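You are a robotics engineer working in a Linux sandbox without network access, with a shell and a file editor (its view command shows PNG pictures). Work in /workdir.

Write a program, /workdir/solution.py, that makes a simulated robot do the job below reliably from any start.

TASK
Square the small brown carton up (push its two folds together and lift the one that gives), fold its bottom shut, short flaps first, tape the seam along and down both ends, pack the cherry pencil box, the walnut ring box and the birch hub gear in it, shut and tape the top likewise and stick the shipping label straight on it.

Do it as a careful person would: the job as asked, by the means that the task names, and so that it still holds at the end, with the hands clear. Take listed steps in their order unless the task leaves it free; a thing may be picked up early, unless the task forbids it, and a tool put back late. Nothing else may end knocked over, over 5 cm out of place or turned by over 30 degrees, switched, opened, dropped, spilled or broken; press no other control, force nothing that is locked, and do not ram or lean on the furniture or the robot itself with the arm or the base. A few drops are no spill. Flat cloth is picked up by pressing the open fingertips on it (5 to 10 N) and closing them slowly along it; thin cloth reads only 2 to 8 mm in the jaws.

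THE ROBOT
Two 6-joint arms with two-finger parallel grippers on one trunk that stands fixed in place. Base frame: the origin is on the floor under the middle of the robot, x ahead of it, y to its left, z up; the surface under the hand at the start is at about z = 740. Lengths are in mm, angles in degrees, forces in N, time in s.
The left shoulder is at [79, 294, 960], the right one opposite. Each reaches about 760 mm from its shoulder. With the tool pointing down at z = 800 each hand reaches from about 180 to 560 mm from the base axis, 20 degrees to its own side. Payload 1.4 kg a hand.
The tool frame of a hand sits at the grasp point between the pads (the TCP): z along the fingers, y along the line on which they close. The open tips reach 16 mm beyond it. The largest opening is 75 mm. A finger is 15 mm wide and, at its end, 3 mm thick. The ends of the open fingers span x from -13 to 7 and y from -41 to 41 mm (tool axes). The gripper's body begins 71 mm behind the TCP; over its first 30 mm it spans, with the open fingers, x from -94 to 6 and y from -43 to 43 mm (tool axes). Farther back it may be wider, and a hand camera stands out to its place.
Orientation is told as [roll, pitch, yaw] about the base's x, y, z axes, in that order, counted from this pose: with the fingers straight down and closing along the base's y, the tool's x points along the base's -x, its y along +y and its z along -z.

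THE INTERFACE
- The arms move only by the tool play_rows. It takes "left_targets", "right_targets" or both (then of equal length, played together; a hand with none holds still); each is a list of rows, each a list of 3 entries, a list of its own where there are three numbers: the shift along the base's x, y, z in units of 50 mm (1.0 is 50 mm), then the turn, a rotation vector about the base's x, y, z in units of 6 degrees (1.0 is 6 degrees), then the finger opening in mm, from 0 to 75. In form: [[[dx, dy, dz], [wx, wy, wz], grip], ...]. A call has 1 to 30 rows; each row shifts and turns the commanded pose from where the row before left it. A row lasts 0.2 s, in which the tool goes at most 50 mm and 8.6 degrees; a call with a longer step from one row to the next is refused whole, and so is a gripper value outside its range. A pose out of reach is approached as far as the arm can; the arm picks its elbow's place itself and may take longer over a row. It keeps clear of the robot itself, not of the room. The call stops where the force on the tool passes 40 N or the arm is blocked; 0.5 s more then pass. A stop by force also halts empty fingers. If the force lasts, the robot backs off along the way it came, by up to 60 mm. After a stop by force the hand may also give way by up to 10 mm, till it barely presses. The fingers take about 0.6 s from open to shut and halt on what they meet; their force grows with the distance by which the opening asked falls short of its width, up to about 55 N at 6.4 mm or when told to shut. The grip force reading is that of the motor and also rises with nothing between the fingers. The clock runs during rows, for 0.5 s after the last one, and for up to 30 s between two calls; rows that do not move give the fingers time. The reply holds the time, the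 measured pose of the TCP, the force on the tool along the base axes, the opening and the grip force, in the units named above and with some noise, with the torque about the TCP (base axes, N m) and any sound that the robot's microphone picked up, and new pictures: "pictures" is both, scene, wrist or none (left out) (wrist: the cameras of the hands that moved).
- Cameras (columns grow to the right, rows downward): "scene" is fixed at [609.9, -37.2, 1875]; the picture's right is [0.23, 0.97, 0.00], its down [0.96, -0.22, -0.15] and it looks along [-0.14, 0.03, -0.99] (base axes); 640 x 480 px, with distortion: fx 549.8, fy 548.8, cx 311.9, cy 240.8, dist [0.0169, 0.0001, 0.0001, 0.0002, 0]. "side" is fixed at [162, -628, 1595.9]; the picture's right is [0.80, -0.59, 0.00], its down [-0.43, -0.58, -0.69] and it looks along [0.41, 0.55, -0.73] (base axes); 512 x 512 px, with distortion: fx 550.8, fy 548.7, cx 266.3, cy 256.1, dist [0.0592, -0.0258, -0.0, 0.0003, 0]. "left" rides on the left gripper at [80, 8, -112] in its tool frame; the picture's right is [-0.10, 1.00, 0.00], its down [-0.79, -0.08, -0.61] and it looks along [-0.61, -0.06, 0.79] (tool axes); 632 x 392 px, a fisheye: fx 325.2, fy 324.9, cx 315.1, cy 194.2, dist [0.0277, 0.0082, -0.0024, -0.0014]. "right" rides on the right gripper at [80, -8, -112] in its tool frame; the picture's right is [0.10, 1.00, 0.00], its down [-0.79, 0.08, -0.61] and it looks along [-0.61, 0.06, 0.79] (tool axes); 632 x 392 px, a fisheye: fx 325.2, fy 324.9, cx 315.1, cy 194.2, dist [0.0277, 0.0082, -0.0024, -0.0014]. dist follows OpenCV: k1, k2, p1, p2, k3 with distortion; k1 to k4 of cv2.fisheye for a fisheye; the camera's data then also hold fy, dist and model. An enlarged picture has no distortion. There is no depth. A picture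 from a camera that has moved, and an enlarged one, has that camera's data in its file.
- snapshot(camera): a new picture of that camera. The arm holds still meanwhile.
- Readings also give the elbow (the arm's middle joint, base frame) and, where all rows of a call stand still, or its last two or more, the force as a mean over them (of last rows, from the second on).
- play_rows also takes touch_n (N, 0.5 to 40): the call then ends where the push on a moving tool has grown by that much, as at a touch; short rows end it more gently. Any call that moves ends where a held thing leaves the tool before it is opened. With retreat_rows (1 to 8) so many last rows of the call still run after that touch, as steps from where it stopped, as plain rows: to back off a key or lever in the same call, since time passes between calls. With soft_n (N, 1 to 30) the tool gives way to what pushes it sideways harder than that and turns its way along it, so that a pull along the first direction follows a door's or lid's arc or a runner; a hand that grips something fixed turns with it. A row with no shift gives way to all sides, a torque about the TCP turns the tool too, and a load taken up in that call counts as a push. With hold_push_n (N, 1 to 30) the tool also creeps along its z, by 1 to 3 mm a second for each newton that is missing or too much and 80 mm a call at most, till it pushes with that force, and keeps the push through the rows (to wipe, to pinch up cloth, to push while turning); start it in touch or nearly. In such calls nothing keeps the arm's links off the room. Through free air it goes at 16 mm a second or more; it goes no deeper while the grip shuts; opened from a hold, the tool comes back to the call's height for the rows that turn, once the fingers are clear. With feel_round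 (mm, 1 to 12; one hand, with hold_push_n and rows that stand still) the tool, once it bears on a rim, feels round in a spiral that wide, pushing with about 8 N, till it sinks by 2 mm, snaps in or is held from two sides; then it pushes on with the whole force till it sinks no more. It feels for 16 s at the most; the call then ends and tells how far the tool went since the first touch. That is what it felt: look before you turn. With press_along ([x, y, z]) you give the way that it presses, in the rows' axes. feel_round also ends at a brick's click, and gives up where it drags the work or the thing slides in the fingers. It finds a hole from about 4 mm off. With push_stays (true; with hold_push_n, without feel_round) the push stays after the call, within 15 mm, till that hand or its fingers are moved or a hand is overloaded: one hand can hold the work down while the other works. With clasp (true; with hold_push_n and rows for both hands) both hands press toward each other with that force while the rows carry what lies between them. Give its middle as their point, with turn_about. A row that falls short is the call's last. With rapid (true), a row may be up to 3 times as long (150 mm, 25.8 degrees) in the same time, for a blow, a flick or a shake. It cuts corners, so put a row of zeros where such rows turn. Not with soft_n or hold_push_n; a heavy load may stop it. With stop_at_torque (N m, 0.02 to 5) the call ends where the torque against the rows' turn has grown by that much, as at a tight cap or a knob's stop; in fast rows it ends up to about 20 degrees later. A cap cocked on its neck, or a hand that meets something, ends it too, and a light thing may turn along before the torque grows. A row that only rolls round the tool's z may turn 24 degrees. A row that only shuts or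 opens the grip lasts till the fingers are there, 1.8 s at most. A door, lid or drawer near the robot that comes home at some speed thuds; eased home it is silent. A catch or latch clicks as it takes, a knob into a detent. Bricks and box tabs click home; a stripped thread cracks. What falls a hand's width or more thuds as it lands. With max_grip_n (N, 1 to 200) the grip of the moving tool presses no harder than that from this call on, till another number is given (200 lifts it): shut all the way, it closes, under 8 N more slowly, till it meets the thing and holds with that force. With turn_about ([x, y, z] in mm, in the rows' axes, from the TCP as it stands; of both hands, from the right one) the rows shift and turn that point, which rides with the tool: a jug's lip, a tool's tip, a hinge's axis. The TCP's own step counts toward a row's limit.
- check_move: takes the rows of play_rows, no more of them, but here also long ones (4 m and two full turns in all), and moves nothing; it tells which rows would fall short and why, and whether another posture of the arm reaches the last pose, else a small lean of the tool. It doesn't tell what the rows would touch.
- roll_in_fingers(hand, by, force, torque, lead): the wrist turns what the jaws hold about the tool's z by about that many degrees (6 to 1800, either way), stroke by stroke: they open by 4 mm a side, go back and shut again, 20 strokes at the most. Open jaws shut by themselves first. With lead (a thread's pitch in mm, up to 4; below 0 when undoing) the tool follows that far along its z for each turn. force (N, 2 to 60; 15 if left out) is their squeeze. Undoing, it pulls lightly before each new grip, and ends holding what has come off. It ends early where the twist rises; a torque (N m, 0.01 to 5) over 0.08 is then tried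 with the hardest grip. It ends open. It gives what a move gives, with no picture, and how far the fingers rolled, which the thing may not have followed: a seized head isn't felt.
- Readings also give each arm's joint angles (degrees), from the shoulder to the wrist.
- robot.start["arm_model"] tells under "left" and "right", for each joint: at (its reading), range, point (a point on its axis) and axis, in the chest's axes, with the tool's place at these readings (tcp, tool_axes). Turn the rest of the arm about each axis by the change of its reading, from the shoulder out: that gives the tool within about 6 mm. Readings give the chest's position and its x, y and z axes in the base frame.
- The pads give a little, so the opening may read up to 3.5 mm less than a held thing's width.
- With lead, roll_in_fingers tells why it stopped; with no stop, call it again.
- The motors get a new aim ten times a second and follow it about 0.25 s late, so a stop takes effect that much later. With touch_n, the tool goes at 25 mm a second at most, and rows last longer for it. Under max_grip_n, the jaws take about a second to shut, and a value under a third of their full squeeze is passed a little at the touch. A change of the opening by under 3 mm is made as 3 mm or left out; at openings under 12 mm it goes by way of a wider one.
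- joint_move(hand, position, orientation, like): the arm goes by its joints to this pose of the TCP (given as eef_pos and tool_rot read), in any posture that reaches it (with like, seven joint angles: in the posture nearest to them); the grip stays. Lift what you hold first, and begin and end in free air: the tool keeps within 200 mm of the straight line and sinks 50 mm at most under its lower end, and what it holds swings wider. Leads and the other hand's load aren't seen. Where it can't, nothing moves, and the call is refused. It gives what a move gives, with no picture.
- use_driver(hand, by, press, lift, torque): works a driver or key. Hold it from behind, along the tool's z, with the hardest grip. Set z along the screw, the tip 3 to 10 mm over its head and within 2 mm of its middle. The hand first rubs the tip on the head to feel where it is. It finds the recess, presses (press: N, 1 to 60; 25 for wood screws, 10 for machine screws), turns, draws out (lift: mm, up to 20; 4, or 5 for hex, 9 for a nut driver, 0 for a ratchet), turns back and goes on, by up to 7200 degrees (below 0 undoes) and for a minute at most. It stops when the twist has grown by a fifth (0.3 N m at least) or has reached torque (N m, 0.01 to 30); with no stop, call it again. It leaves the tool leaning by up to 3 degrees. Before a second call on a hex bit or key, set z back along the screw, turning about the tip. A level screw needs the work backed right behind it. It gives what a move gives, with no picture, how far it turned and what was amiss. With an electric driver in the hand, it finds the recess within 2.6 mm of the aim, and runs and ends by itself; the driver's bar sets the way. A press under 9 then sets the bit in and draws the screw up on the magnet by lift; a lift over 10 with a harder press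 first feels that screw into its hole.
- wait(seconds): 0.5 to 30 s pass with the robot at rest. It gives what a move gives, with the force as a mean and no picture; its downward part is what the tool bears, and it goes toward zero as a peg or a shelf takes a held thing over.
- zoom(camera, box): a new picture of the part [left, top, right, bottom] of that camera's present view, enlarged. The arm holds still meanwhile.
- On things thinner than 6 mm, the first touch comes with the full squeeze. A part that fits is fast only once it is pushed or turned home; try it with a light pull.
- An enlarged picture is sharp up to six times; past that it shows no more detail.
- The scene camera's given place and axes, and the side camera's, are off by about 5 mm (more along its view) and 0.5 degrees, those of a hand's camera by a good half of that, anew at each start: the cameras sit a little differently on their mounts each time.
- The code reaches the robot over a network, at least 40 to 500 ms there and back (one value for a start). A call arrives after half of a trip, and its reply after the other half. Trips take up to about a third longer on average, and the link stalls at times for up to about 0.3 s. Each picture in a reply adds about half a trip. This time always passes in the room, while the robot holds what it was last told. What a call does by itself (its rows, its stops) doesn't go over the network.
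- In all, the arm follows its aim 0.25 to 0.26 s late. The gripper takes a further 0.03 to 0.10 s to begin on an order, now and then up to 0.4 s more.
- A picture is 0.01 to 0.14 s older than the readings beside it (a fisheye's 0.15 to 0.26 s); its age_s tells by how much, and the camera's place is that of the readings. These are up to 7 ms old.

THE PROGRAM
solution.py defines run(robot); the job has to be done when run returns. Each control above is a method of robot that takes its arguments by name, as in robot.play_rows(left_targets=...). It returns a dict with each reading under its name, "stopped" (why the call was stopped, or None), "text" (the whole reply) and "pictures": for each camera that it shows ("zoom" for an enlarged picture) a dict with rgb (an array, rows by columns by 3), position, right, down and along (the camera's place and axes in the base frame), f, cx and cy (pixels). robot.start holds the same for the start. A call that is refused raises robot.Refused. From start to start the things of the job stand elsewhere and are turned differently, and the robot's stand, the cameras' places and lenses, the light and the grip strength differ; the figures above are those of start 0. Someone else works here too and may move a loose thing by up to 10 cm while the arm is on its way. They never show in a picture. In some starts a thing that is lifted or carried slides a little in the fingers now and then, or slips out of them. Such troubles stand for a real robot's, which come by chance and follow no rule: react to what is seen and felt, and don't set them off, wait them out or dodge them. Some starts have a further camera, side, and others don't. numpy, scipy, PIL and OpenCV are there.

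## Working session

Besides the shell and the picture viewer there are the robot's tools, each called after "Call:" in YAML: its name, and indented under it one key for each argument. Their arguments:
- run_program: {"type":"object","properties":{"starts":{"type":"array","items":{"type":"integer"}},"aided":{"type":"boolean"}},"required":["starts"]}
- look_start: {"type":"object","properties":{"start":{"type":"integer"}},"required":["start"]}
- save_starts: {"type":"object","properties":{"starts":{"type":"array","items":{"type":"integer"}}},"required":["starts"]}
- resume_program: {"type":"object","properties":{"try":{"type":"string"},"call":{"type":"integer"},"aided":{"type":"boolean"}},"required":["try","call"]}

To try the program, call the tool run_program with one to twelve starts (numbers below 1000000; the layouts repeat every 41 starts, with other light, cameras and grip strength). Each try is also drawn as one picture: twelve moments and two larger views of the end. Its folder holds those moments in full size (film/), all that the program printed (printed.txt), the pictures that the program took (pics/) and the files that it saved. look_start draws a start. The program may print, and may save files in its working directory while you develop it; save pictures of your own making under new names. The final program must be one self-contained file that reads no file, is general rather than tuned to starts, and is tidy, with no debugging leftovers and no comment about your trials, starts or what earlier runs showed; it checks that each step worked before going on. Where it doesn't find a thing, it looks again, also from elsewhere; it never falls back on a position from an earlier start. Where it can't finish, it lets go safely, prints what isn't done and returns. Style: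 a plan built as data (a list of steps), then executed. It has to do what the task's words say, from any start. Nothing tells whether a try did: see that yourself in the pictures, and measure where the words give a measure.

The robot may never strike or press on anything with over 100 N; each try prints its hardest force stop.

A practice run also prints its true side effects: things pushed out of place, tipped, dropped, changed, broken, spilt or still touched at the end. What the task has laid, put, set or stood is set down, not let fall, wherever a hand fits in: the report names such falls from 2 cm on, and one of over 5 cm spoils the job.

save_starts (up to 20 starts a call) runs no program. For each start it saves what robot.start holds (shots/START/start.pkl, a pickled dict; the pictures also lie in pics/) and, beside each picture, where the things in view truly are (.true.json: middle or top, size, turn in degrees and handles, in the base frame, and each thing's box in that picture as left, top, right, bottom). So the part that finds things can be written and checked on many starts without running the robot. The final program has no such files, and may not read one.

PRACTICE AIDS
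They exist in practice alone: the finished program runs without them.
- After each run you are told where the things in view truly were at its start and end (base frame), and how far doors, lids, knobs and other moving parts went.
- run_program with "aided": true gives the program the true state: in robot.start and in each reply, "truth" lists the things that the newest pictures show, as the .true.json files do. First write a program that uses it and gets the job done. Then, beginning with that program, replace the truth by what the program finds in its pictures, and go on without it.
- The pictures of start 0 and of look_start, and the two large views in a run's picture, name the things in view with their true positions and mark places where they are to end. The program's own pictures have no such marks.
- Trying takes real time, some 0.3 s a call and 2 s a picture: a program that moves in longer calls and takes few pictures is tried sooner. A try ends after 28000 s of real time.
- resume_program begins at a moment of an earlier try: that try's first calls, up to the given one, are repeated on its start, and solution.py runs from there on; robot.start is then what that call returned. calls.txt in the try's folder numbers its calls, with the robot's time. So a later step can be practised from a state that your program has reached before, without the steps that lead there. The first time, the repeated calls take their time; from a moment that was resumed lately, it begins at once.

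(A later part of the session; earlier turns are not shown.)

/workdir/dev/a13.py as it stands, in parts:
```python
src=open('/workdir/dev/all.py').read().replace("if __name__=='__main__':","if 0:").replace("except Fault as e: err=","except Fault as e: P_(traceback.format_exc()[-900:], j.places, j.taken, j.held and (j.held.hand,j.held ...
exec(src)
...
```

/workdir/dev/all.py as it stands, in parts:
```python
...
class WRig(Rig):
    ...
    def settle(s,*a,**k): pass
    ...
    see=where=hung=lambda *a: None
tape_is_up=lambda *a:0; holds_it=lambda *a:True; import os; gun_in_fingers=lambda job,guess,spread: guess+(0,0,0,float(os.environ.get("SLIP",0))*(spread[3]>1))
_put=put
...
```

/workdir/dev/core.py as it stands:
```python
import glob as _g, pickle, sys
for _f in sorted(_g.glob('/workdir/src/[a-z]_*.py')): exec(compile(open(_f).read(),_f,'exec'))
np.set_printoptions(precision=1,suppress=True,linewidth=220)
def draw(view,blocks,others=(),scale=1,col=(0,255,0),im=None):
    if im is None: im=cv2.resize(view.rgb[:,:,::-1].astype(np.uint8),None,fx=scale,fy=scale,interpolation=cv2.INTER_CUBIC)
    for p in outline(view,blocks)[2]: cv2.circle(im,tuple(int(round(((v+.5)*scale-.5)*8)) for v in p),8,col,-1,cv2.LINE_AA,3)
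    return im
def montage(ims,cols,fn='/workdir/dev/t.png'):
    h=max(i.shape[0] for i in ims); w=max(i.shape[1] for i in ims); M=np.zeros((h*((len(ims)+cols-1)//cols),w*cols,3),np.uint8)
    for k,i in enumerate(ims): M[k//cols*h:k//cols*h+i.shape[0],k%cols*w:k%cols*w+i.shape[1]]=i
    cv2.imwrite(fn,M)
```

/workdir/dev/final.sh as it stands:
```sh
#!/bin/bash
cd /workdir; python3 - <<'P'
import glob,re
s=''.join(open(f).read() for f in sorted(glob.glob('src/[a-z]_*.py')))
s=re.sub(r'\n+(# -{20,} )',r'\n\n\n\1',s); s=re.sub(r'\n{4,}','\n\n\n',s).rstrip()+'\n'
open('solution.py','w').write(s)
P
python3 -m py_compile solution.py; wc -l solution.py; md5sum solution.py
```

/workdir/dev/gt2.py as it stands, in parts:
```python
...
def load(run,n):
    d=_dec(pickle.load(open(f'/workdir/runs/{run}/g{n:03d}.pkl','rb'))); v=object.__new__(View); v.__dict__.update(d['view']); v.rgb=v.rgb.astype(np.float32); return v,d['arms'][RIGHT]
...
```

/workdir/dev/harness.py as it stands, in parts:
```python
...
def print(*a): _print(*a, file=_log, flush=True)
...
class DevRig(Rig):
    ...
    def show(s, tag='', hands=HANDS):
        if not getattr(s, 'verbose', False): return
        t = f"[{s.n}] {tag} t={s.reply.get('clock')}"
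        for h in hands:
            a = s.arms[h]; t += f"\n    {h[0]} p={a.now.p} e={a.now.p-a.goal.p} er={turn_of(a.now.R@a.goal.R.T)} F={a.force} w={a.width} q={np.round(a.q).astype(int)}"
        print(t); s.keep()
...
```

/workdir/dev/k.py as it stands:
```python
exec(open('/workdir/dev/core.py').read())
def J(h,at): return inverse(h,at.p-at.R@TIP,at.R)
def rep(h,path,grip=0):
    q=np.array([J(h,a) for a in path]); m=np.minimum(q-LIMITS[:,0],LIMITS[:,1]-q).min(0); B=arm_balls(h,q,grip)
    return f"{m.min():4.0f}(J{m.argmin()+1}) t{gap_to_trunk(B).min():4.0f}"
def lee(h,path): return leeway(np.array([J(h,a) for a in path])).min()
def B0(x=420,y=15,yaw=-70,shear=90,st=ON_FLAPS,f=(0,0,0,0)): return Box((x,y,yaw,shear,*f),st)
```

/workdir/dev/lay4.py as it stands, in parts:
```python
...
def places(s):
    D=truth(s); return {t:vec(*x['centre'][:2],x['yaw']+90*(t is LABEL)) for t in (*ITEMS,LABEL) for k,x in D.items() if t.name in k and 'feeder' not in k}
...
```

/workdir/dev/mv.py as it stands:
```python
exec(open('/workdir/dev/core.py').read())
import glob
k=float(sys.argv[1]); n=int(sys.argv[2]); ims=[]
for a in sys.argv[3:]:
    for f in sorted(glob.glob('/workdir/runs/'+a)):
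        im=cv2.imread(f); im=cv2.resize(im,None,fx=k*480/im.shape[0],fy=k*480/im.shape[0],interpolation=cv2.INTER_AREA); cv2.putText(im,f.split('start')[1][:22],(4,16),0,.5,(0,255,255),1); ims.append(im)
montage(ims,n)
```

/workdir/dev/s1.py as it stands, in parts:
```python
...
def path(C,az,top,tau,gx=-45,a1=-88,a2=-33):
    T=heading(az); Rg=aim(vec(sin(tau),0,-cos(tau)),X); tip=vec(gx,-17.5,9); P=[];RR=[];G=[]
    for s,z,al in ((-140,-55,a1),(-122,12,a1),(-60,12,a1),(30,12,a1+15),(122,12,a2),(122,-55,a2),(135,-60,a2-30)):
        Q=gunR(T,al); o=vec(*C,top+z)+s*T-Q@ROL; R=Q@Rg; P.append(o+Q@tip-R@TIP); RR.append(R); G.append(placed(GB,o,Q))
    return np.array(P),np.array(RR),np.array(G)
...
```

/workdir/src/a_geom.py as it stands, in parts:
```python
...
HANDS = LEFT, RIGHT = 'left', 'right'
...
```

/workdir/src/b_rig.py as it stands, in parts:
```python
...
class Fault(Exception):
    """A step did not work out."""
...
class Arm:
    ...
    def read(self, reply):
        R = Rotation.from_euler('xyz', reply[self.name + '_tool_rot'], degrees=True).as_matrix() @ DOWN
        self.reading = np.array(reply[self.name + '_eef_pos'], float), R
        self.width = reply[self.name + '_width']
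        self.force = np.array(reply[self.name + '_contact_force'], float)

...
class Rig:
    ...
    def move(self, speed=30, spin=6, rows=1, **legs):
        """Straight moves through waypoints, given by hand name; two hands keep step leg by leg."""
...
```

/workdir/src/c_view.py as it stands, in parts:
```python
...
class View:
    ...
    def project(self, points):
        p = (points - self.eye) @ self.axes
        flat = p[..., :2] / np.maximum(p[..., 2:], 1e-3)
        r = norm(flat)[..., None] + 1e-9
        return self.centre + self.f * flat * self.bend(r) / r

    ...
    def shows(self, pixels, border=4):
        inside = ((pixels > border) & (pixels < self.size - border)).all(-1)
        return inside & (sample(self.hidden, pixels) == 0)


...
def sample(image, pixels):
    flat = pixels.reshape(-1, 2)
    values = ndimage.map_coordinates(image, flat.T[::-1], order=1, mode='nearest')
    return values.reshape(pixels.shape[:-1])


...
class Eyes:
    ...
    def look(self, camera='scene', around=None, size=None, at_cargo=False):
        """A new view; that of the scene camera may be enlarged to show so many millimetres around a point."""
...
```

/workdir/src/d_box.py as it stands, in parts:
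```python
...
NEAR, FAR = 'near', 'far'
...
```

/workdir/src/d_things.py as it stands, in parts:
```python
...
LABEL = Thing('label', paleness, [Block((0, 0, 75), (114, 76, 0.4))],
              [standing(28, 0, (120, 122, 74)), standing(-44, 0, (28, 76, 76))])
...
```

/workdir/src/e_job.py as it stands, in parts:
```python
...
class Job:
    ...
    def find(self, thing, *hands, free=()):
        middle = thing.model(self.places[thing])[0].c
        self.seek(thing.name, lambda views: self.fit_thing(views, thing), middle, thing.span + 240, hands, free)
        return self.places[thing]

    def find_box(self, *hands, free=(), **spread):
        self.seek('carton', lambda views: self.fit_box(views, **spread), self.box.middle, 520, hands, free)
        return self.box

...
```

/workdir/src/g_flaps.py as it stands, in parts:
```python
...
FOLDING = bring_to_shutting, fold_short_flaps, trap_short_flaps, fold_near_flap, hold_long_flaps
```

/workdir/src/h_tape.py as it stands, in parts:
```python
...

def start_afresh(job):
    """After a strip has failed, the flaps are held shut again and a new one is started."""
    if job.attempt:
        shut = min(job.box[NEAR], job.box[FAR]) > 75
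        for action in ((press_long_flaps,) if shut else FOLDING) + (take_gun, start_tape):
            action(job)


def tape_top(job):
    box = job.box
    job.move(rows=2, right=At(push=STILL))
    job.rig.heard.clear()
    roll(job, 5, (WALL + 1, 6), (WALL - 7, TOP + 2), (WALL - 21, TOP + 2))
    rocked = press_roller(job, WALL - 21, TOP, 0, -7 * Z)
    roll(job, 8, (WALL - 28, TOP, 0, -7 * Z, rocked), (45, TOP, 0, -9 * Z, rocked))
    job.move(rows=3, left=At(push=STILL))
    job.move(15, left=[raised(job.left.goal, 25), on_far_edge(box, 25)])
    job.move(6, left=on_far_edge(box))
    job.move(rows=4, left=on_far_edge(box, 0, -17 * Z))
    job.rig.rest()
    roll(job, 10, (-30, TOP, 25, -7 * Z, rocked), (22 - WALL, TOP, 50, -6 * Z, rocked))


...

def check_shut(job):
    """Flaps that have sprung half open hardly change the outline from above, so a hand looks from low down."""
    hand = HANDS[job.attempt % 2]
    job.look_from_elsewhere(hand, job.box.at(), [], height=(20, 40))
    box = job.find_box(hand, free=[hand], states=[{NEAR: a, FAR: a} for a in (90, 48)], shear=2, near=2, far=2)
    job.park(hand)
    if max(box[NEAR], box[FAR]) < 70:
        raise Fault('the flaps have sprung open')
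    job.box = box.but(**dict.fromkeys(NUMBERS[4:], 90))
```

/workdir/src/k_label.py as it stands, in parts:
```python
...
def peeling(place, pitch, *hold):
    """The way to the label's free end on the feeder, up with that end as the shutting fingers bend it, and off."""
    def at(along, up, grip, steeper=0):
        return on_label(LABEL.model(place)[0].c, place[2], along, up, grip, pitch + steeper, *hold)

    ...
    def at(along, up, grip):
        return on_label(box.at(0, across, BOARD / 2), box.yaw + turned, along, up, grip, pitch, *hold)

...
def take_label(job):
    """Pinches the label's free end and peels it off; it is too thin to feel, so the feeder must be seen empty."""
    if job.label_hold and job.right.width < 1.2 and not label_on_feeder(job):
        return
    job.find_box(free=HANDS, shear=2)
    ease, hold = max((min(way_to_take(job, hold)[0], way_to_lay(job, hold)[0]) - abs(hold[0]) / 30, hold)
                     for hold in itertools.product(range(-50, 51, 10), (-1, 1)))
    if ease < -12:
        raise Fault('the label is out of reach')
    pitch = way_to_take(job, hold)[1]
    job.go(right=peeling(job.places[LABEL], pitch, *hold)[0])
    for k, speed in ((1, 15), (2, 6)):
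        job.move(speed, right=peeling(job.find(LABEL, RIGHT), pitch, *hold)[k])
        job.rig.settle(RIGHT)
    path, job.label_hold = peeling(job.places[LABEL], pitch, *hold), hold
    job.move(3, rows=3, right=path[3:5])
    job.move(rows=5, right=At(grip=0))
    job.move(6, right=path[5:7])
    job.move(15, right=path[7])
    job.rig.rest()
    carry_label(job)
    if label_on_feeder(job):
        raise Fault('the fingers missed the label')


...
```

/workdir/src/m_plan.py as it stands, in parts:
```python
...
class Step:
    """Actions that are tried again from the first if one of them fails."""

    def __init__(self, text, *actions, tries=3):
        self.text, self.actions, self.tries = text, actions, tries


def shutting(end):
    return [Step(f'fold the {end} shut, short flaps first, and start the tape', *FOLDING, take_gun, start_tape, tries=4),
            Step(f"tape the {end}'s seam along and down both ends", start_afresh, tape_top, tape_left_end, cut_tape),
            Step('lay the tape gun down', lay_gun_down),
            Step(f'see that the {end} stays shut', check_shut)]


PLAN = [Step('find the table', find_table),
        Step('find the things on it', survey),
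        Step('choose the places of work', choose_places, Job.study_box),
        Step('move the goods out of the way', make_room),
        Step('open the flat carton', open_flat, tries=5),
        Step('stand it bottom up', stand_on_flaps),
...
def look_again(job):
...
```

```bash
cd /workdir; python3 - <<'E'
def sub(f,a,b,n=1):
    s=open(f).read(); assert s.count(a)==n,(f,a,s.count(a)); open(f,'w').write(s.replace(a,b))
s=open('src/h_tape.py').read(); i=s.index('def check_shut')
s=s[:i]+'''def check_shut(job):
    """Between flaps that have sprung open, the dark inside would show."""
    box = job.find_box(free=HANDS, shear=2)
    view = job.eyes.look(around=box.at(), size=330)
    pixels = view.project(np.array([[box.at(along, across, 3) for along in range(-24, 25, 8)] for across in range(-60, 61, 4)]))
    profile = sample(view.rgb[..., 0], pixels).mean(1)
    if (profile < 0.45 * np.percentile(profile, 75))[view.shows(pixels).all(1)].any():
        raise Fault('the flaps have sprung open')


TAPING = tape_top, tape_left_end, cut_tape
'''
i=s.index('def start_afresh'); k=s.index('def tape_top')
s=s[:i]+'''def start_afresh(job):
    """After a strip has failed, the flaps are held shut again and a new one is started."""
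    shut = min(job.box[NEAR], job.box[FAR]) > 75
    for action in ((press_long_flaps,) if shut else FOLDING) + (take_gun, start_tape):
        action(job)


'''+s[k:]
open('src/h_tape.py','w').write(s)
sub('src/m_plan.py','''    """Actions that are tried again from the first if one of them fails."""

    def __init__(self, text, *actions, tries=3):
        self.text, self.actions, self.tries = text, actions, tries
''','''    """Actions that are tried again from the first if one of them fails, after those that make good the failure."""

    def __init__(self, text, *actions, remedy=(), tries=3):
        self.text, self.actions, self.remedy, self.tries = text, actions, remedy, tries
''')
sub('src/m_plan.py','''start_afresh, tape_top, tape_left_end, cut_tape),''','''*TAPING, remedy=[start_afresh]),''')
sub('src/m_plan.py','''stays shut', check_shut)]''','''stays shut', check_shut, remedy=[start_afresh, *TAPING, lay_gun_down], tries=2)]''')
sub('src/m_plan.py','''            if job.attempt:
                look_again(job)
            for action in step.actions:
''','''            for action in [look_again, *step.remedy, *step.actions] if job.attempt else step.actions:
''')
sub('src/k_label.py','''    for k, speed in ((1, 15), (2, 6)):
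        job.move(speed, right=peeling(job.find(LABEL, RIGHT), pitch, *hold)[k])
        job.rig.settle(RIGHT)
    path, job.label_hold = peeling(job.places[LABEL], pitch, *hold), hold
''','''    job.move(15, right=peeling(job.find(LABEL, RIGHT), pitch, *hold)[1])
    job.rig.settle(RIGHT)
    with contextlib.suppress(Fault):                    # from this near the camera may see it edge-on
        job.find(LABEL, RIGHT)
    path, job.label_hold = peeling(job.places[LABEL], pitch, *hold), hold
    job.move(6, right=path[2])
    job.rig.settle(RIGHT)
''')
sub('dev/all.py',"tape_is_up=lambda *a:0;","PLAN=[p for p in PLAN if 'stays shut' not in p.text]; tape_is_up=lambda *a:0;")
E
grep -n "height=" src/*.py; python3 dev/all.py 13 5 | cut -c1-400; ls shots/13 shots/13/pics; python3 - <<'E'
import pickle,numpy as np
np.set_printoptions(precision=0,suppress=True)
L=pickle.load(open('/workdir/dev/lay.pkl','rb')); print(L[13]); print([ (k,round(v['table'][2])) for k,v in (L.items() if isinstance(L,dict) else enumerate(L))])
E
cat dev/a13.py | head -30
```

```text
src/c_view.py:317:    def vantage(self, hand, target, blocks, sights=(), distance=(290, 430), height=(35, 85)):
src/e_survey.py:46:            views.append(job.look_from_elsewhere(hand, target, earlier, distance=(400, 560), height=(45, 85)))
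13 [435, -30][432, -55]  | make_room lJ4=-23 FAULT make_room: reach
 5 [435, -30][432, -55] pencL[420,320,0] hubL[540,400,0] ringL[280,380,0] tapeR[418,-562,30] | make_room l:wall=8 | pack l:wall=8  LBL (-40, 1) 6,42 6,(35, 180, 44)
shots/13:
pics
start.pkl

shots/13/pics:
000_left.json
000_left.png
000_left.true.json
000_right.json
000_right.png
000_right.true.json
000_scene.json
000_scene.png
000_scene.true.json
000_side.json
000_side.png
000_side.true.json
{'table': array([ 308., -404.,  -46.]), 'box': array([ 301., -249.,  -73.,    2.,    0.,    0.,    0.,    0.]), 'placard': array([ 551., -445.,  -41.]), 'pencil box': array([ 512.,   75., -103.]), 'ring box': array([ 302.,   22., -117.]), 'hub gear': array([ 572., -170.,  -34.]), 'label': array([  51., -570.,  -20.]), 'tape gun': array([-122., -614.,  -28.])}
[(0, 0), (1, 0), (2, 0), (3, 0), (4, 0), (5, 0), (6, 0), (7, 0), (8, 0), (9, 0), (10, 0), (11, 0), (12, 0), (13, -46), (14, 0), (15, 0), (16, 0), (17, 0), (18, 0), (19, 0), (20, 0), (21, 0), (22, 0), (23, 0), (24, 0), (25, 0), (26, 0), (27, 0), (28, 0), (29, 0), (30, 0), (31, 0), (32, 0), (33, 0), (34, 0), (35, 0), (36, 0), (37, 0), (38, 0), (39, 0)]
src=open('/workdir/dev/all.py').read().replace("if __name__=='__main__':","if 0:").replace("except Fault as e: err=","except Fault as e: P_(traceback.format_exc()[-900:], j.places, j.taken, j.held and (j.held.hand,j.held.tip)); err=")
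exec(src)
Thing.__repr__=lambda s:s.name
print(dry(int(sys.argv[1])))
```

Call:
look_start:
  start: 13

```text
clock: 0.0
left_eef_pos: [268.5, -29.9, 981.9]
left_tool_rot: [-1.7, 0.2, -1.2]
left_contact_force: [0.8, 0.5, -0.6]
left_moment: [0.0, -0.03, 0.0]
left_width: 75.0
left_grip_force: 0.0
left_joint angles: [52.1, 32.5, 0.0, 62.3, 84.0, 88.8, 51.0]
left_elbow: [159.0, 171.9, 1182.9]
right_eef_pos: [319.0, -345.0, 975.8]
right_tool_rot: [-1.2, -0.3, 1.1]
right_contact_force: [0.2, -0.4, -0.5]
right_moment: [-0.04, -0.01, -0.01]
right_width: 75.0
right_grip_force: 0.0
right_joint angles: [-7.6, 7.0, 0.0, 98.1, 74.5, 91.1, -8.7]
right_elbow: [112.0, -307.1, 1222.0]
chest position: [0.0, 0.1, 960.1]
chest axes: [[1.0, -0.0002, 0.0], [0.0002, 1.0, 0.0], [0.0, 0.0, 1.0]]
head pan, tilt: [-36.4, 64.3]
pictures: runs/104_start13/pics/000_scene.png, runs/104_start13/pics/000_right.png, runs/104_start13/pics/000_left.png, runs/104_start13/pics/000_side.png
```

```bash
cd /workdir; python3 dev/mv.py 1.4 2 '104_start13/pics/000_scene.png' '104_start13/pics/000_side.png'; python3 dev/a13.py 13 2>&1 | cut -c1-400 | tail -22
```

```text
e 59, in lay_ready
    put(job, hold, place)
    ~~~^^^^^^^^^^^^^^^^^^
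  File "<string>", line 44, in put
  File "/workdir/src/e_job.py", line 272, in put
    job.go(**{hand: hold.at(place, 50, 60)})
    ~~~~~~^^^^^^^^^^^^^^^^^^^^^^^^^^^^^^^^^^
  File "/workdir/src/e_job.py", line 67, in go
    self.rig.travel(hand, goal, self.blocks())
    ~~~~~~~~~~~~~~~^^^^^^^^^^^^^^^^^^^^^^^^^^^
  File "/workdir/src/b_rig.py", line 293, in travel
    self.glide(spin, **{hand: (self.route(hand, end, max(grip, arm.grip), blocks), grip)})
    ~~~~~~~~~~^^^^^^^^^^^^^^^^^^^^^^^^^^^^^^^^^^^^^^^^^^^^^^^^^^^^^^^^^^^^^^^^^^^^^^^^^^^^
  File "/workdir/src/b_rig.py", line 247, in glide
    self.play({hand: path + path[-1:] * (n - len(path)) for hand, path in paths.items()})
    ~~~~~~~~~^^^^^^^^^^^^^^^^^^^^^^^^^^^^^^^^^^^^^^^^^^^^^^^^^^^^^^^^^^^^^^^^^^^^^^^^^^^^
  File "<string>", line 21, in play
Fault: reach
 {placard: array([ 551., -445.,  -41.]), tape gun: array([-122.3, -614.5,  -28. ]), label: array([  51., -570.,  -20.]), ring box: array([ 302.,   22., -117.]), hub gear: array([ 572., -170.,  -34.])} {pencil box: [array([512.,  75.,  77.])]} ('left', array([ 0. ,  0. , 20.8]))
13 [435, -30][432, -55]  | make_room lJ4=-23 FAULT make_room: reach
```

View /workdir/dev/t.png

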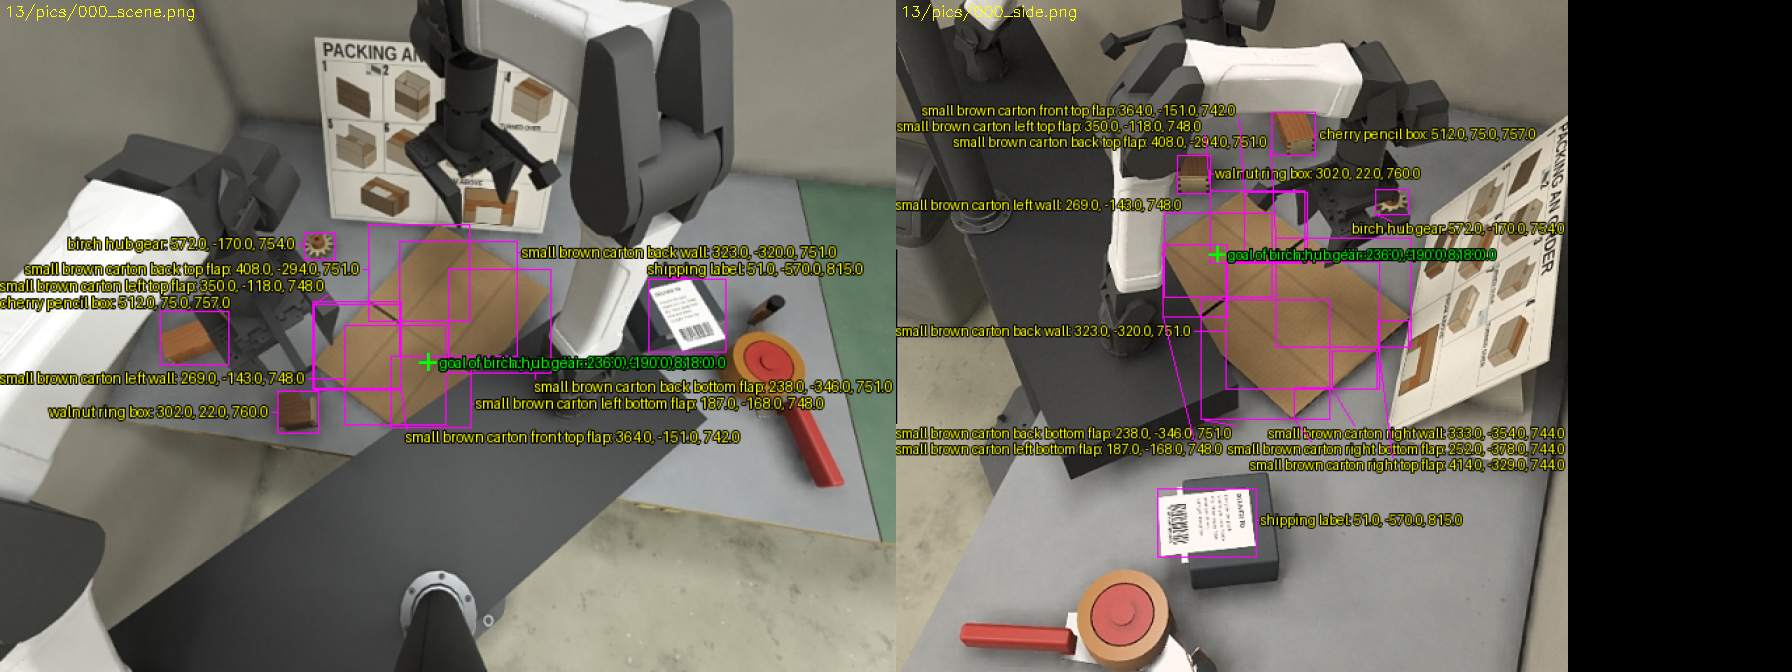

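```bash
cd /workdir; python3 dev/all.py 1 9 22 | cut -c1-200; bash dev/final.sh; cp -r src src_bak15; cp solution.py final_v2.py
```

```text
 1 [410, -40][402, -60] hubL[420,320,0] tapeR[340,-459,26] |   LBL (-40, 1) 7,35 7,(35, 180, 37)
 9 [430, -50][432, -55] ringL[460,300,0] hubL[480,400,0] tapeR[335,-524,16] |   LBL (20, -1) 8,28 1,(-35, 0, 23)
22 [435, -20][432, -55] ringL[340,300,0] tapeR[435,-466,32] |   LBL (20, -1) 8,28 1,(-35, 0, 23)
2399 solution.py
78c31580bc4d5c1b509d25c3a79f1ab4  solution.py
```

Call:
run_program:
  starts: [91,92,93,94,96,97,98,99,100,101,102,103]

```text
start 91: the program ran to its end; ended at 1383 s after 772 calls; force stops 0; side effects: none; picture: runs/105_start91/film.png
truly, at the start (base frame, mm): cherry pencil box middle [346.0, 322.0, 757.0], turned -127.0 degrees; small brown carton inside top [323.0, -139.0, 818.0], turned -107.0 degrees; walnut ring box middle [285.0, 51.0, 760.0], turned 59.0 degrees; birch hub gear middle [540.0, -79.0, 754.0], turned 153.0 degrees; shipping label middle [538.0, -456.0, 815.0], turned -122.0 degrees; small brown carton back wall middle [323.0, -295.0, 751.0], turned to 178.0 degrees (shut 90.0, open 0.0); small brown carton back bottom flap middle [238.0, -270.0, 751.0], turned to 0.0 degrees (shut 90.0, open 0.0); small brown carton back top flap middle [408.0, -320.0, 751.0], turned to 0.0 degrees (shut 90.0, open 0.0); small brown carton left bottom flap middle [295.0, -93.0, 748.0], turned to 0.0 degrees (shut 90.0, open 0.0); small brown carton front bottom flap middle [281.0, -126.0, 742.0], turned to 0.0 degrees (shut 90.0, open 0.0); small brown carton left wall middle [376.0, -118.0, 748.0], turned to 2.0 degrees (shut 90.0, open 0.0); small brown carton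 front top flap middle [451.0, -177.0, 742.0], turned to 0.0 degrees (shut 90.0, open 0.0); small brown carton left top flap middle [457.0, -142.0, 748.0], turned to 0.0 degrees (shut 90.0, open 0.0); red tape gun middle [342.0, -525.0, 769.0], turned -4.0 degrees; label feeder middle [560.0, -469.0, 777.0], turned -122.0 degrees; carton leaflet middle [707.0, -100.0, 873.0], turned -93.0 degrees
truly, at the end (base frame, mm): small brown carton middle [481.0, 14.0, 792.0], turned -41.0 degrees; cherry pencil box middle [432.0, -84.0, 764.0], turned 139.0 degrees; small brown carton inside top [431.0, -44.0, 748.0], turned -41.0 degrees; walnut ring box middle [462.0, -28.0, 765.0], turned 136.0 degrees; birch hub gear middle [505.0, -66.0, 761.0], turned 77.0 degrees; shipping label middle [461.0, -30.0, 845.0], turned -132.0 degrees; red tape gun middle [344.0, -528.0, 769.0], turned -3.0 degrees; small brown carton back top flap middle [410.0, -77.0, 843.0], turned to 89.9 degrees (shut 90.0, open 0.0); small brown carton back wall middle [385.0, -106.0, 792.0], turned to 92.1 degrees (shut 90.0, open 0.0); small brown carton right top flap middle [488.0, -95.0, 839.0], turned to 90.0 degrees (shut 90.0, open 0.0); label feeder middle [560.0, -469.0, 777.0], turned -122.0 degrees; small brown carton right wall middle [518.0, -119.0, 792.0], turned to 87.8 degrees (shut 90.0, open 0.0); small brown carton left top flap middle [378.0, 3.0, 837.0], turned to 93.5 degrees (shut 90.0, open 0.0); small brown carton left wall middle [348.0, 27.0, 792.0], turned to 87.8 degrees (shut 90.0, open 0.0); small brown carton front top flap middle [456.0, -15.0, 843.0], turned to 90.3 degrees (shut 90.0, open 0.0); small brown carton back bottom flap middle [410.0, -77.0, 742.0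], turned to 90.0 degrees (shut 90.0, open 0.0)
truly, parts that move: small brown carton back wall turns from 90 (shut) to 0 (open) degrees: 178 at the start, 45 to 178 on the way, 92.1 at the end; small brown carton back bottom flap turns from 90 (shut) to 0 (open) degrees: 0 at the start, -21 to 90.3 on the way, 90 at the end; small brown carton back top flap turns from 90 (shut) to 0 (open) degrees: 0 at the start, -1.1 to 90.4 on the way, 89.9 at the end; small brown carton left bottom flap turns from 90 (shut) to 0 (open) degrees: 0 at the start, -5.7 to 167.4 on the way, 89.7 at the end; small brown carton front bottom flap turns from 90 (shut) to 0 (open) degrees: 0 at the start, -4.5 to 90.4 on the way, 90 at the end; small brown carton left wall turns from 90 (shut) to 0 (open) degrees: 2 at the start, 2 to 135 on the way, 87.8 at the end; small brown carton front top flap turns from 90 (shut) to 0 (open) degrees: 0 at the start, -0.5 to 90.3 on the way, 90.3 at the end; small brown carton left top flap turns from 90 (shut) to 0 (open) degrees: 0 at the start, -1.4 to 167.4 on the way, 93.5 at the end
Could not open the flat carton: the move was cut short: stopped in row 9 (right hand): the arm was blocked; the commanded pose is now the measured one.
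The label is 1.8 degrees off straight.
The carton is packed, taped and labelled.

start 92: the program ran to its end; ended at 1146 s after 670 calls; force stops 0; side effects: none; picture: runs/105_start92/film.png
truly, at the start (base frame, mm): small brown carton middle [433.0, 91.0, 742.0], turned -72.0 degrees; cherry pencil box middle [580.0, 334.0, 757.0], turned 60.0 degrees; small brown carton inside top [391.0, 77.0, 818.0], turned -72.0 degrees; walnut ring box middle [396.0, 323.0, 760.0], turned -106.0 degrees; birch hub gear middle [654.0, 104.0, 754.0], turned 83.0 degrees; shipping label middle [621.0, -342.0, 815.0], turned -75.0 degrees; small brown carton left bottom flap middle [341.0, 98.0, 748.0], turned to 0.0 degrees (shut 90.0, open 0.0); small brown carton left wall middle [422.0, 124.0, 748.0], turned to 2.0 degrees (shut 90.0, open 0.0); small brown carton front bottom flap middle [349.0, 63.0, 742.0], turned to 0.0 degrees (shut 90.0, open 0.0); small brown carton left top flap middle [503.0, 151.0, 748.0], turned to 0.0 degrees (shut 90.0, open 0.0); small brown carton front top flap middle [517.0, 119.0, 742.0], turned to 0.0 degrees (shut 90.0, open 0.0); small brown carton back bottom flap middle [396.0, -79.0, 751.0], turned to 0.0 degrees (shut 90.0, open 0.0); small brown carton right bottom flap middle [411.0, -111.0, 744.0], turned to -0.0 degrees (shut 90.0, open 0.0); small brown carton back wall middle [481.0, -51.0, 751.0], turned to 178.0 degrees (shut 90.0, open 0.0); small brown carton right wall middle [492.0, -85.0, 744.0], turned to 2.0 degrees (shut 90.0, open 0.0); small brown carton back top flap middle [565.0, -23.0, 751.0], turned to 0.0 degrees (shut 90.0, open 0.0)
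truly, at the end (base frame, mm): small brown carton middle [488.0, 7.0, 792.0], turned -39.0 degrees; cherry pencil box middle [444.0, -97.0, 764.0], turned -38.0 degrees; small brown carton inside top [439.0, -53.0, 748.0], turned -39.0 degrees; walnut ring box middle [471.0, -38.0, 766.0], turned 131.0 degrees; birch hub gear middle [516.0, -75.0, 761.0], turned 81.0 degrees; shipping label middle [423.0, -84.0, 846.0], turned -130.0 degrees; small brown carton back top flap middle [417.0, -85.0, 843.0], turned to 90.2 degrees (shut 90.0, open 0.0); small brown carton back wall middle [393.0, -114.0, 792.0], turned to 91.3 degrees (shut 90.0, open 0.0); small brown carton right top flap middle [497.0, -101.0, 839.0], turned to 89.9 degrees (shut 90.0, open 0.0); red tape gun middle [518.0, -529.0, 769.0], turned 35.0 degrees; small brown carton right wall middle [527.0, -125.0, 792.0], turned to 88.7 degrees (shut 90.0, open 0.0); small brown carton left top flap middle [384.0, -7.0, 837.0], turned to 93.4 degrees (shut 90.0, open 0.0); small brown carton front top flap middle [464.0, -23.0, 843.0], turned to 90.2 degrees (shut 90.0, open 0.0); small brown carton left wall middle [354.0, 17.0, 792.0], turned to 88.7 degrees (shut 90.0, open 0.0); small brown carton back bottom flap middle [417.0, -85.0, 742.0], turned to 90.0 degrees (shut 90.0, open 0.0); label feeder middle [646.0, -336.0, 777.0], turned -75.0 degrees
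truly, parts that move: small brown carton left bottom flap turns from 90 (shut) to 0 (open) degrees: 0 at the start, -5.9 to 165.9 on the way, 89.7 at the end; small brown carton left wall turns from 90 (shut) to 0 (open) degrees: 2 at the start, 2 to 135 on the way, 88.7 at the end; small brown carton front bottom flap turns from 90 (shut) to 0 (open) degrees: 0 at the start, -4.1 to 90.4 on the way, 90 at the end; small brown carton left top flap turns from 90 (shut) to 0 (open) degrees: 0 at the start, -1.4 to 167.3 on the way, 93.4 at the end; small brown carton front top flap turns from 90 (shut) to 0 (open) degrees: 0 at the start, -0.5 to 90.3 on the way, 90.2 at the end; small brown carton back bottom flap turns from 90 (shut) to 0 (open) degrees: 0 at the start, -21.8 to 90.3 on the way, 90 at the end; small brown carton right bottom flap turns from 90 (shut) to 0 (open) degrees: -0 at the start, -5.4 to 97.2 on the way, 89.7 at the end; small brown carton back wall turns from 90 (shut) to 0 (open) degrees: 178 at the start, 45 to 178 on the way, 91.3 at the end
The label is 0.9 degrees off straight.
The carton is packed, taped and labelled.

start 93: the program ran to its end; ended at 919 s after 537 calls; force stops 0; side effects: none; picture: runs/105_start93/film.png
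truly, at the start (base frame, mm): cherry pencil box middle [286.0, 83.0, 757.0], turned -100.0 degrees; small brown carton inside top [421.0, -57.0, 818.0], turned -113.0 degrees; walnut ring box middle [389.0, 145.0, 760.0], turned 145.0 degrees; birch hub gear middle [575.0, 244.0, 754.0], turned 2.0 degrees; shipping label middle [646.0, -440.0, 815.0], turned -103.0 degrees; small brown carton back bottom flap middle [322.0, -177.0, 751.0], turned to 0.0 degrees (shut 90.0, open 0.0); small brown carton right bottom flap middle [311.0, -211.0, 744.0], turned to -0.0 degrees (shut 90.0, open 0.0); small brown carton left bottom flap middle [398.0, -8.0, 748.0], turned to 0.0 degrees (shut 90.0, open 0.0); small brown carton front bottom flap middle [380.0, -39.0, 742.0], turned to 0.0 degrees (shut 90.0, open 0.0); small brown carton back wall middle [403.0, -212.0, 751.0], turned to 178.0 degrees (shut 90.0, open 0.0); small brown carton right wall middle [390.0, -244.0, 744.0], turned to 2.0 degrees (shut 90.0, open 0.0); small brown carton left wall middle [476.0, -42.0, 748.0], turned to 2.0 degrees (shut 90.0, open 0.0); small brown carton back top flap middle [485.0, -247.0, 751.0], turned to 0.0 degrees (shut 90.0, open 0.0); small brown carton right top flap middle [468.0, -278.0, 744.0], turned to -0.0 degrees (shut 90.0, open 0.0); small brown carton front top flap middle [544.0, -109.0, 742.0], turned to 0.0 degrees (shut 90.0, open 0.0); small brown carton left top flap middle [554.0, -75.0, 748.0], turned to 0.0 degrees (shut 90.0, open 0.0)
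truly, at the end (base frame, mm): small brown carton middle [515.0, 9.0, 792.0], turned -85.0 degrees; cherry pencil box middle [329.0, 456.0, 757.0], turned 1.0 degrees; small brown carton inside top [439.0, 2.0, 748.0], turned -85.0 degrees; walnut ring box middle [467.0, -8.0, 771.0], turned -4.0 degrees; birch hub gear middle [475.0, -66.0, 761.0], turned -88.0 degrees; shipping label middle [646.0, -440.0, 815.0], turned -103.0 degrees; small brown carton left top flap middle [430.0, 110.0, 877.0], turned to 1.4 degrees (shut 90.0, open 0.0); small brown carton right top flap middle [448.0, -113.0, 877.0], turned to -1.5 degrees (shut 90.0, open 0.0); small brown carton left wall middle [430.0, 111.0, 792.0], turned to 87.6 degrees (shut 90.0, open 0.0); small brown carton right wall middle [448.0, -112.0, 792.0], turned to 87.6 degrees (shut 90.0, open 0.0); small brown carton back top flap middle [363.0, -9.0, 881.0], turned to 1.0 degrees (shut 90.0, open 0.0); red tape gun middle [420.0, -574.0, 769.0], turned 23.0 degrees; small brown carton front top flap middle [515.0, 8.0, 881.0], turned to 0.7 degrees (shut 90.0, open 0.0); small brown carton back wall middle [363.0, -10.0, 792.0], turned to 92.4 degrees (shut 90.0, open 0.0); small brown carton left bottom flap middle [434.0, 73.0, 745.0], turned to 89.7 degrees (shut 90.0, open 0.0); small brown carton right bottom flap middle [443.0, -74.0, 745.0], turned to 89.7 degrees (shut 90.0, open 0.0)
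truly, parts that move: small brown carton back bottom flap turns from 90 (shut) to 0 (open) degrees: 0 at the start, -25.6 to 90.3 on the way, 90 at the end; small brown carton right bottom flap turns from 90 (shut) to 0 (open) degrees: -0 at the start, -5.4 to 100.3 on the way, 89.7 at the end; small brown carton left bottom flap turns from 90 (shut) to 0 (open) degrees: 0 at the start, -6.1 to 166.4 on the way, 89.7 at the end; small brown carton front bottom flap turns from 90 (shut) to 0 (open) degrees: 0 at the start, -4.7 to 90.4 on the way, 90 at the end; small brown carton back wall turns from 90 (shut) to 0 (open) degrees: 178 at the start, 45 to 178 on the way, 92.4 at the end; small brown carton right wall turns from 90 (shut) to 0 (open) degrees: 2 at the start, 2 to 135 on the way, 87.6 at the end; small brown carton left wall turns from 90 (shut) to 0 (open) degrees: 2 at the start, 2 to 135 on the way, 87.6 at the end; small brown carton back top flap turns from 90 (shut) to 0 (open) degrees: 0 at the start, -1.3 to 9.6 on the way, 1 at the end
Could not open the flat carton: the move was cut short: stopped in row 9 (right hand): the arm was blocked; the commanded pose is now the measured one.
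Could not pack the pencil box: the pencil box is out of reach.
Could not pack the pencil box: the pencil box is out of reach.
Could not pack the pencil box: the pencil box is out of reach.
Not done: pack the pencil box; fold the top shut, short flaps first, and start the tape; tape the top's seam along and down both ends; lay the tape gun down; see that the top stays shut; put the tape gun back; take the label off the feeder; lay the label on the carton; press the label down; draw the hands clear.

start 94: the program ran to its end; ended at 1376 s after 853 calls; force stops 0; side effects: none; picture: runs/105_start94/film.png
truly, at the start (base frame, mm): small brown carton middle [301.0, -55.0, 742.0], turned -78.0 degrees; cherry pencil box middle [311.0, 286.0, 757.0], turned -125.0 degrees; small brown carton inside top [258.0, -64.0, 818.0], turned -78.0 degrees; walnut ring box middle [242.0, 129.0, 760.0], turned 155.0 degrees; birch hub gear middle [437.0, 222.0, 754.0], turned 91.0 degrees; shipping label middle [537.0, -467.0, 815.0], turned -94.0 degrees; small brown carton back wall middle [332.0, -201.0, 751.0], turned to 178.0 degrees (shut 90.0, open 0.0); small brown carton back bottom flap middle [245.0, -220.0, 751.0], turned to 0.0 degrees (shut 90.0, open 0.0); small brown carton left wall middle [294.0, -20.0, 748.0], turned to 2.0 degrees (shut 90.0, open 0.0); small brown carton back top flap middle [419.0, -183.0, 751.0], turned to 0.0 degrees (shut 90.0, open 0.0); small brown carton right wall middle [339.0, -236.0, 744.0], turned to 2.0 degrees (shut 90.0, open 0.0); small brown carton front bottom flap middle [215.0, -73.0, 742.0], turned to 0.0 degrees (shut 90.0, open 0.0); small brown carton front top flap middle [388.0,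 -37.0, 742.0], turned to 0.0 degrees (shut 90.0, open 0.0); small brown carton left bottom flap middle [211.0, -38.0, 748.0], turned to 0.0 degrees (shut 90.0, open 0.0); small brown carton left top flap middle [377.0, -3.0, 748.0], turned to 0.0 degrees (shut 90.0, open 0.0); small brown carton right bottom flap middle [256.0, -253.0, 744.0], turned to -0.0 degrees (shut 90.0, open 0.0)
truly, at the end (base frame, mm): small brown carton middle [460.0, 0.0, 792.0], turned -41.0 degrees; cherry pencil box middle [409.0, -98.0, 764.0], turned 140.0 degrees; small brown carton inside top [410.0, -58.0, 748.0], turned -41.0 degrees; walnut ring box middle [441.0, -42.0, 765.0], turned 47.0 degrees; birch hub gear middle [485.0, -82.0, 761.0], turned 171.0 degrees; shipping label middle [438.0, -33.0, 845.0], turned 49.0 degrees; red tape gun middle [331.0, -480.0, 769.0], turned -1.0 degrees; small brown carton back top flap middle [386.0, -88.0, 843.0], turned to 89.9 degrees (shut 90.0, open 0.0); small brown carton right top flap middle [467.0, -106.0, 839.0], turned to 89.9 degrees (shut 90.0, open 0.0); small brown carton back wall middle [361.0, -117.0, 792.0], turned to 90.4 degrees (shut 90.0, open 0.0); small brown carton right wall middle [496.0, -131.0, 792.0], turned to 89.6 degrees (shut 90.0, open 0.0); label feeder middle [563.0, -469.0, 777.0], turned -94.0 degrees; small brown carton front top flap middle [435.0, -29.0, 843.0], turned to 90.3 degrees (shut 90.0, open 0.0); small brown carton left top flap middle [355.0, -10.0, 837.0], turned to 93.3 degrees (shut 90.0, open 0.0); small brown carton back bottom flap middle [386.0, -88.0, 742.0], turned to 90.0 degrees (shut 90.0, open 0.0); small brown carton right bottom flap middle [467.0, -106.0, 745.0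], turned to 89.7 degrees (shut 90.0, open 0.0)
truly, parts that move: small brown carton back wall turns from 90 (shut) to 0 (open) degrees: 178 at the start, 45 to 178 on the way, 90.4 at the end; small brown carton back bottom flap turns from 90 (shut) to 0 (open) degrees: 0 at the start, -21.5 to 90.3 on the way, 90 at the end; small brown carton left wall turns from 90 (shut) to 0 (open) degrees: 2 at the start, 2 to 135 on the way, 89.6 at the end; small brown carton back top flap turns from 90 (shut) to 0 (open) degrees: 0 at the start, -3.4 to 90.4 on the way, 89.9 at the end; small brown carton right wall turns from 90 (shut) to 0 (open) degrees: 2 at the start, 2 to 135 on the way, 89.6 at the end; small brown carton front bottom flap turns from 90 (shut) to 0 (open) degrees: 0 at the start, -3.4 to 90.4 on the way, 90 at the end; small brown carton front top flap turns from 90 (shut) to 0 (open) degrees: 0 at the start, -0.1 to 90.3 on the way, 90.3 at the end; small brown carton left bottom flap turns from 90 (shut) to 0 (open) degrees: 0 at the start, -6 to 165 on the way, 89.7 at the end
Could not fold the bottom shut, short flaps first, and start the tape: the move was cut short: stopped in row 5 (right hand): the arm was blocked; the commanded pose is now the measured one.
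The label is 0.7 degrees off straight.
The carton is packed, taped and labelled.

start 96: the program ran to its end; ended at 1255 s after 786 calls; force stops 0; side effects: none; picture: runs/105_start96/film.png
truly, at the start (base frame, mm): cherry pencil box middle [371.0, 183.0, 757.0], turned -153.0 degrees; small brown carton inside top [394.0, -20.0, 818.0], turned -92.0 degrees; walnut ring box middle [561.0, 190.0, 760.0], turned -82.0 degrees; birch hub gear middle [664.0, 93.0, 754.0], turned 156.0 degrees; shipping label middle [677.0, -481.0, 815.0], turned -113.0 degrees; small brown carton left bottom flap middle [355.0, 17.0, 748.0], turned to 0.0 degrees (shut 90.0, open 0.0); small brown carton front bottom flap middle [350.0, -18.0, 742.0], turned to 0.0 degrees (shut 90.0, open 0.0); small brown carton left wall middle [440.0, 14.0, 748.0], turned to 2.0 degrees (shut 90.0, open 0.0); small brown carton back bottom flap middle [345.0, -168.0, 751.0], turned to 0.0 degrees (shut 90.0, open 0.0); small brown carton right bottom flap middle [347.0, -203.0, 744.0], turned to -0.0 degrees (shut 90.0, open 0.0); small brown carton back wall middle [433.0, -171.0, 751.0], turned to 178.0 degrees (shut 90.0, open 0.0); small brown carton left top flap middle [524.0, 11.0, 748.0], turned to 0.0 degrees (shut 90.0, open 0.0); small brown carton right wall middle [432.0, -206.0, 744.0], turned to 2.0 degrees (shut 90.0, open 0.0); small brown carton front top flap middle [527.0, -24.0, 742.0], turned to 0.0 degrees (shut 90.0, open 0.0); small brown carton back top flap middle [522.0, -174.0, 751.0], turned to 0.0 degrees (shut 90.0, open 0.0); small brown carton right top flap middle [517.0, -209.0, 744.0], turned to -0.0 degrees (shut 90.0, open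 0.0)
truly, at the end (base frame, mm): small brown carton middle [479.0, 6.0, 792.0], turned -41.0 degrees; cherry pencil box middle [429.0, -94.0, 764.0], turned -40.0 degrees; small brown carton inside top [429.0, -52.0, 748.0], turned -41.0 degrees; walnut ring box middle [454.0, -33.0, 763.0], turned -135.0 degrees; birch hub gear middle [500.0, -75.0, 761.0], turned 141.0 degrees; shipping label middle [457.0, -30.0, 845.0], turned -131.0 degrees; small brown carton back top flap middle [407.0, -84.0, 843.0], turned to 90.0 degrees (shut 90.0, open 0.0); small brown carton back wall middle [382.0, -113.0, 792.0], turned to 91.5 degrees (shut 90.0, open 0.0); small brown carton right top flap middle [486.0, -102.0, 839.0], turned to 90.0 degrees (shut 90.0, open 0.0); red tape gun middle [424.0, -592.0, 769.0], turned 22.0 degrees; small brown carton right wall middle [516.0, -126.0, 792.0], turned to 88.5 degrees (shut 90.0, open 0.0); small brown carton front top flap middle [454.0, -23.0, 843.0], turned to 90.3 degrees (shut 90.0, open 0.0); small brown carton left top flap middle [375.0, -5.0, 837.0], turned to 92.8 degrees (shut 90.0, open 0.0); small brown carton left wall middle [346.0, 19.0, 792.0], turned to 88.5 degrees (shut 90.0, open 0.0); small brown carton back bottom flap middle [407.0, -84.0, 742.0], turned to 90.0 degrees (shut 90.0, open 0.0); small brown carton right bottom flap middle [486.0, -102.0, 745.0], turned to 89.7 degrees (shut 90.0, open 0.0)
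truly, parts that move: small brown carton left bottom flap turns from 90 (shut) to 0 (open) degrees: 0 at the start, -5.8 to 166 on the way, 89.7 at the end; small brown carton front bottom flap turns from 90 (shut) to 0 (open) degrees: 0 at the start, -3.6 to 90.4 on the way, 90 at the end; small brown carton left wall turns from 90 (shut) to 0 (open) degrees: 2 at the start, 2 to 135 on the way, 88.5 at the end; small brown carton back bottom flap turns from 90 (shut) to 0 (open) degrees: 0 at the start, -22.6 to 90.3 on the way, 90 at the end; small brown carton right bottom flap turns from 90 (shut) to 0 (open) degrees: -0 at the start, -5.5 to 102.1 on the way, 89.7 at the end; small brown carton back wall turns from 90 (shut) to 0 (open) degrees: 178 at the start, 45 to 178 on the way, 91.5 at the end; small brown carton left top flap turns from 90 (shut) to 0 (open) degrees: 0 at the start, -1.4 to 167.7 on the way, 92.8 at the end; small brown carton right wall turns from 90 (shut) to 0 (open) degrees: 2 at the start, 2 to 135 on the way, 88.5 at the end
The label is 0.7 degrees off straight.
The carton is packed, taped and labelled.

start 97: the program ran to its end; ended at 1186 s after 741 calls; force stops 0; side effects: none; picture: runs/105_start97/film.png
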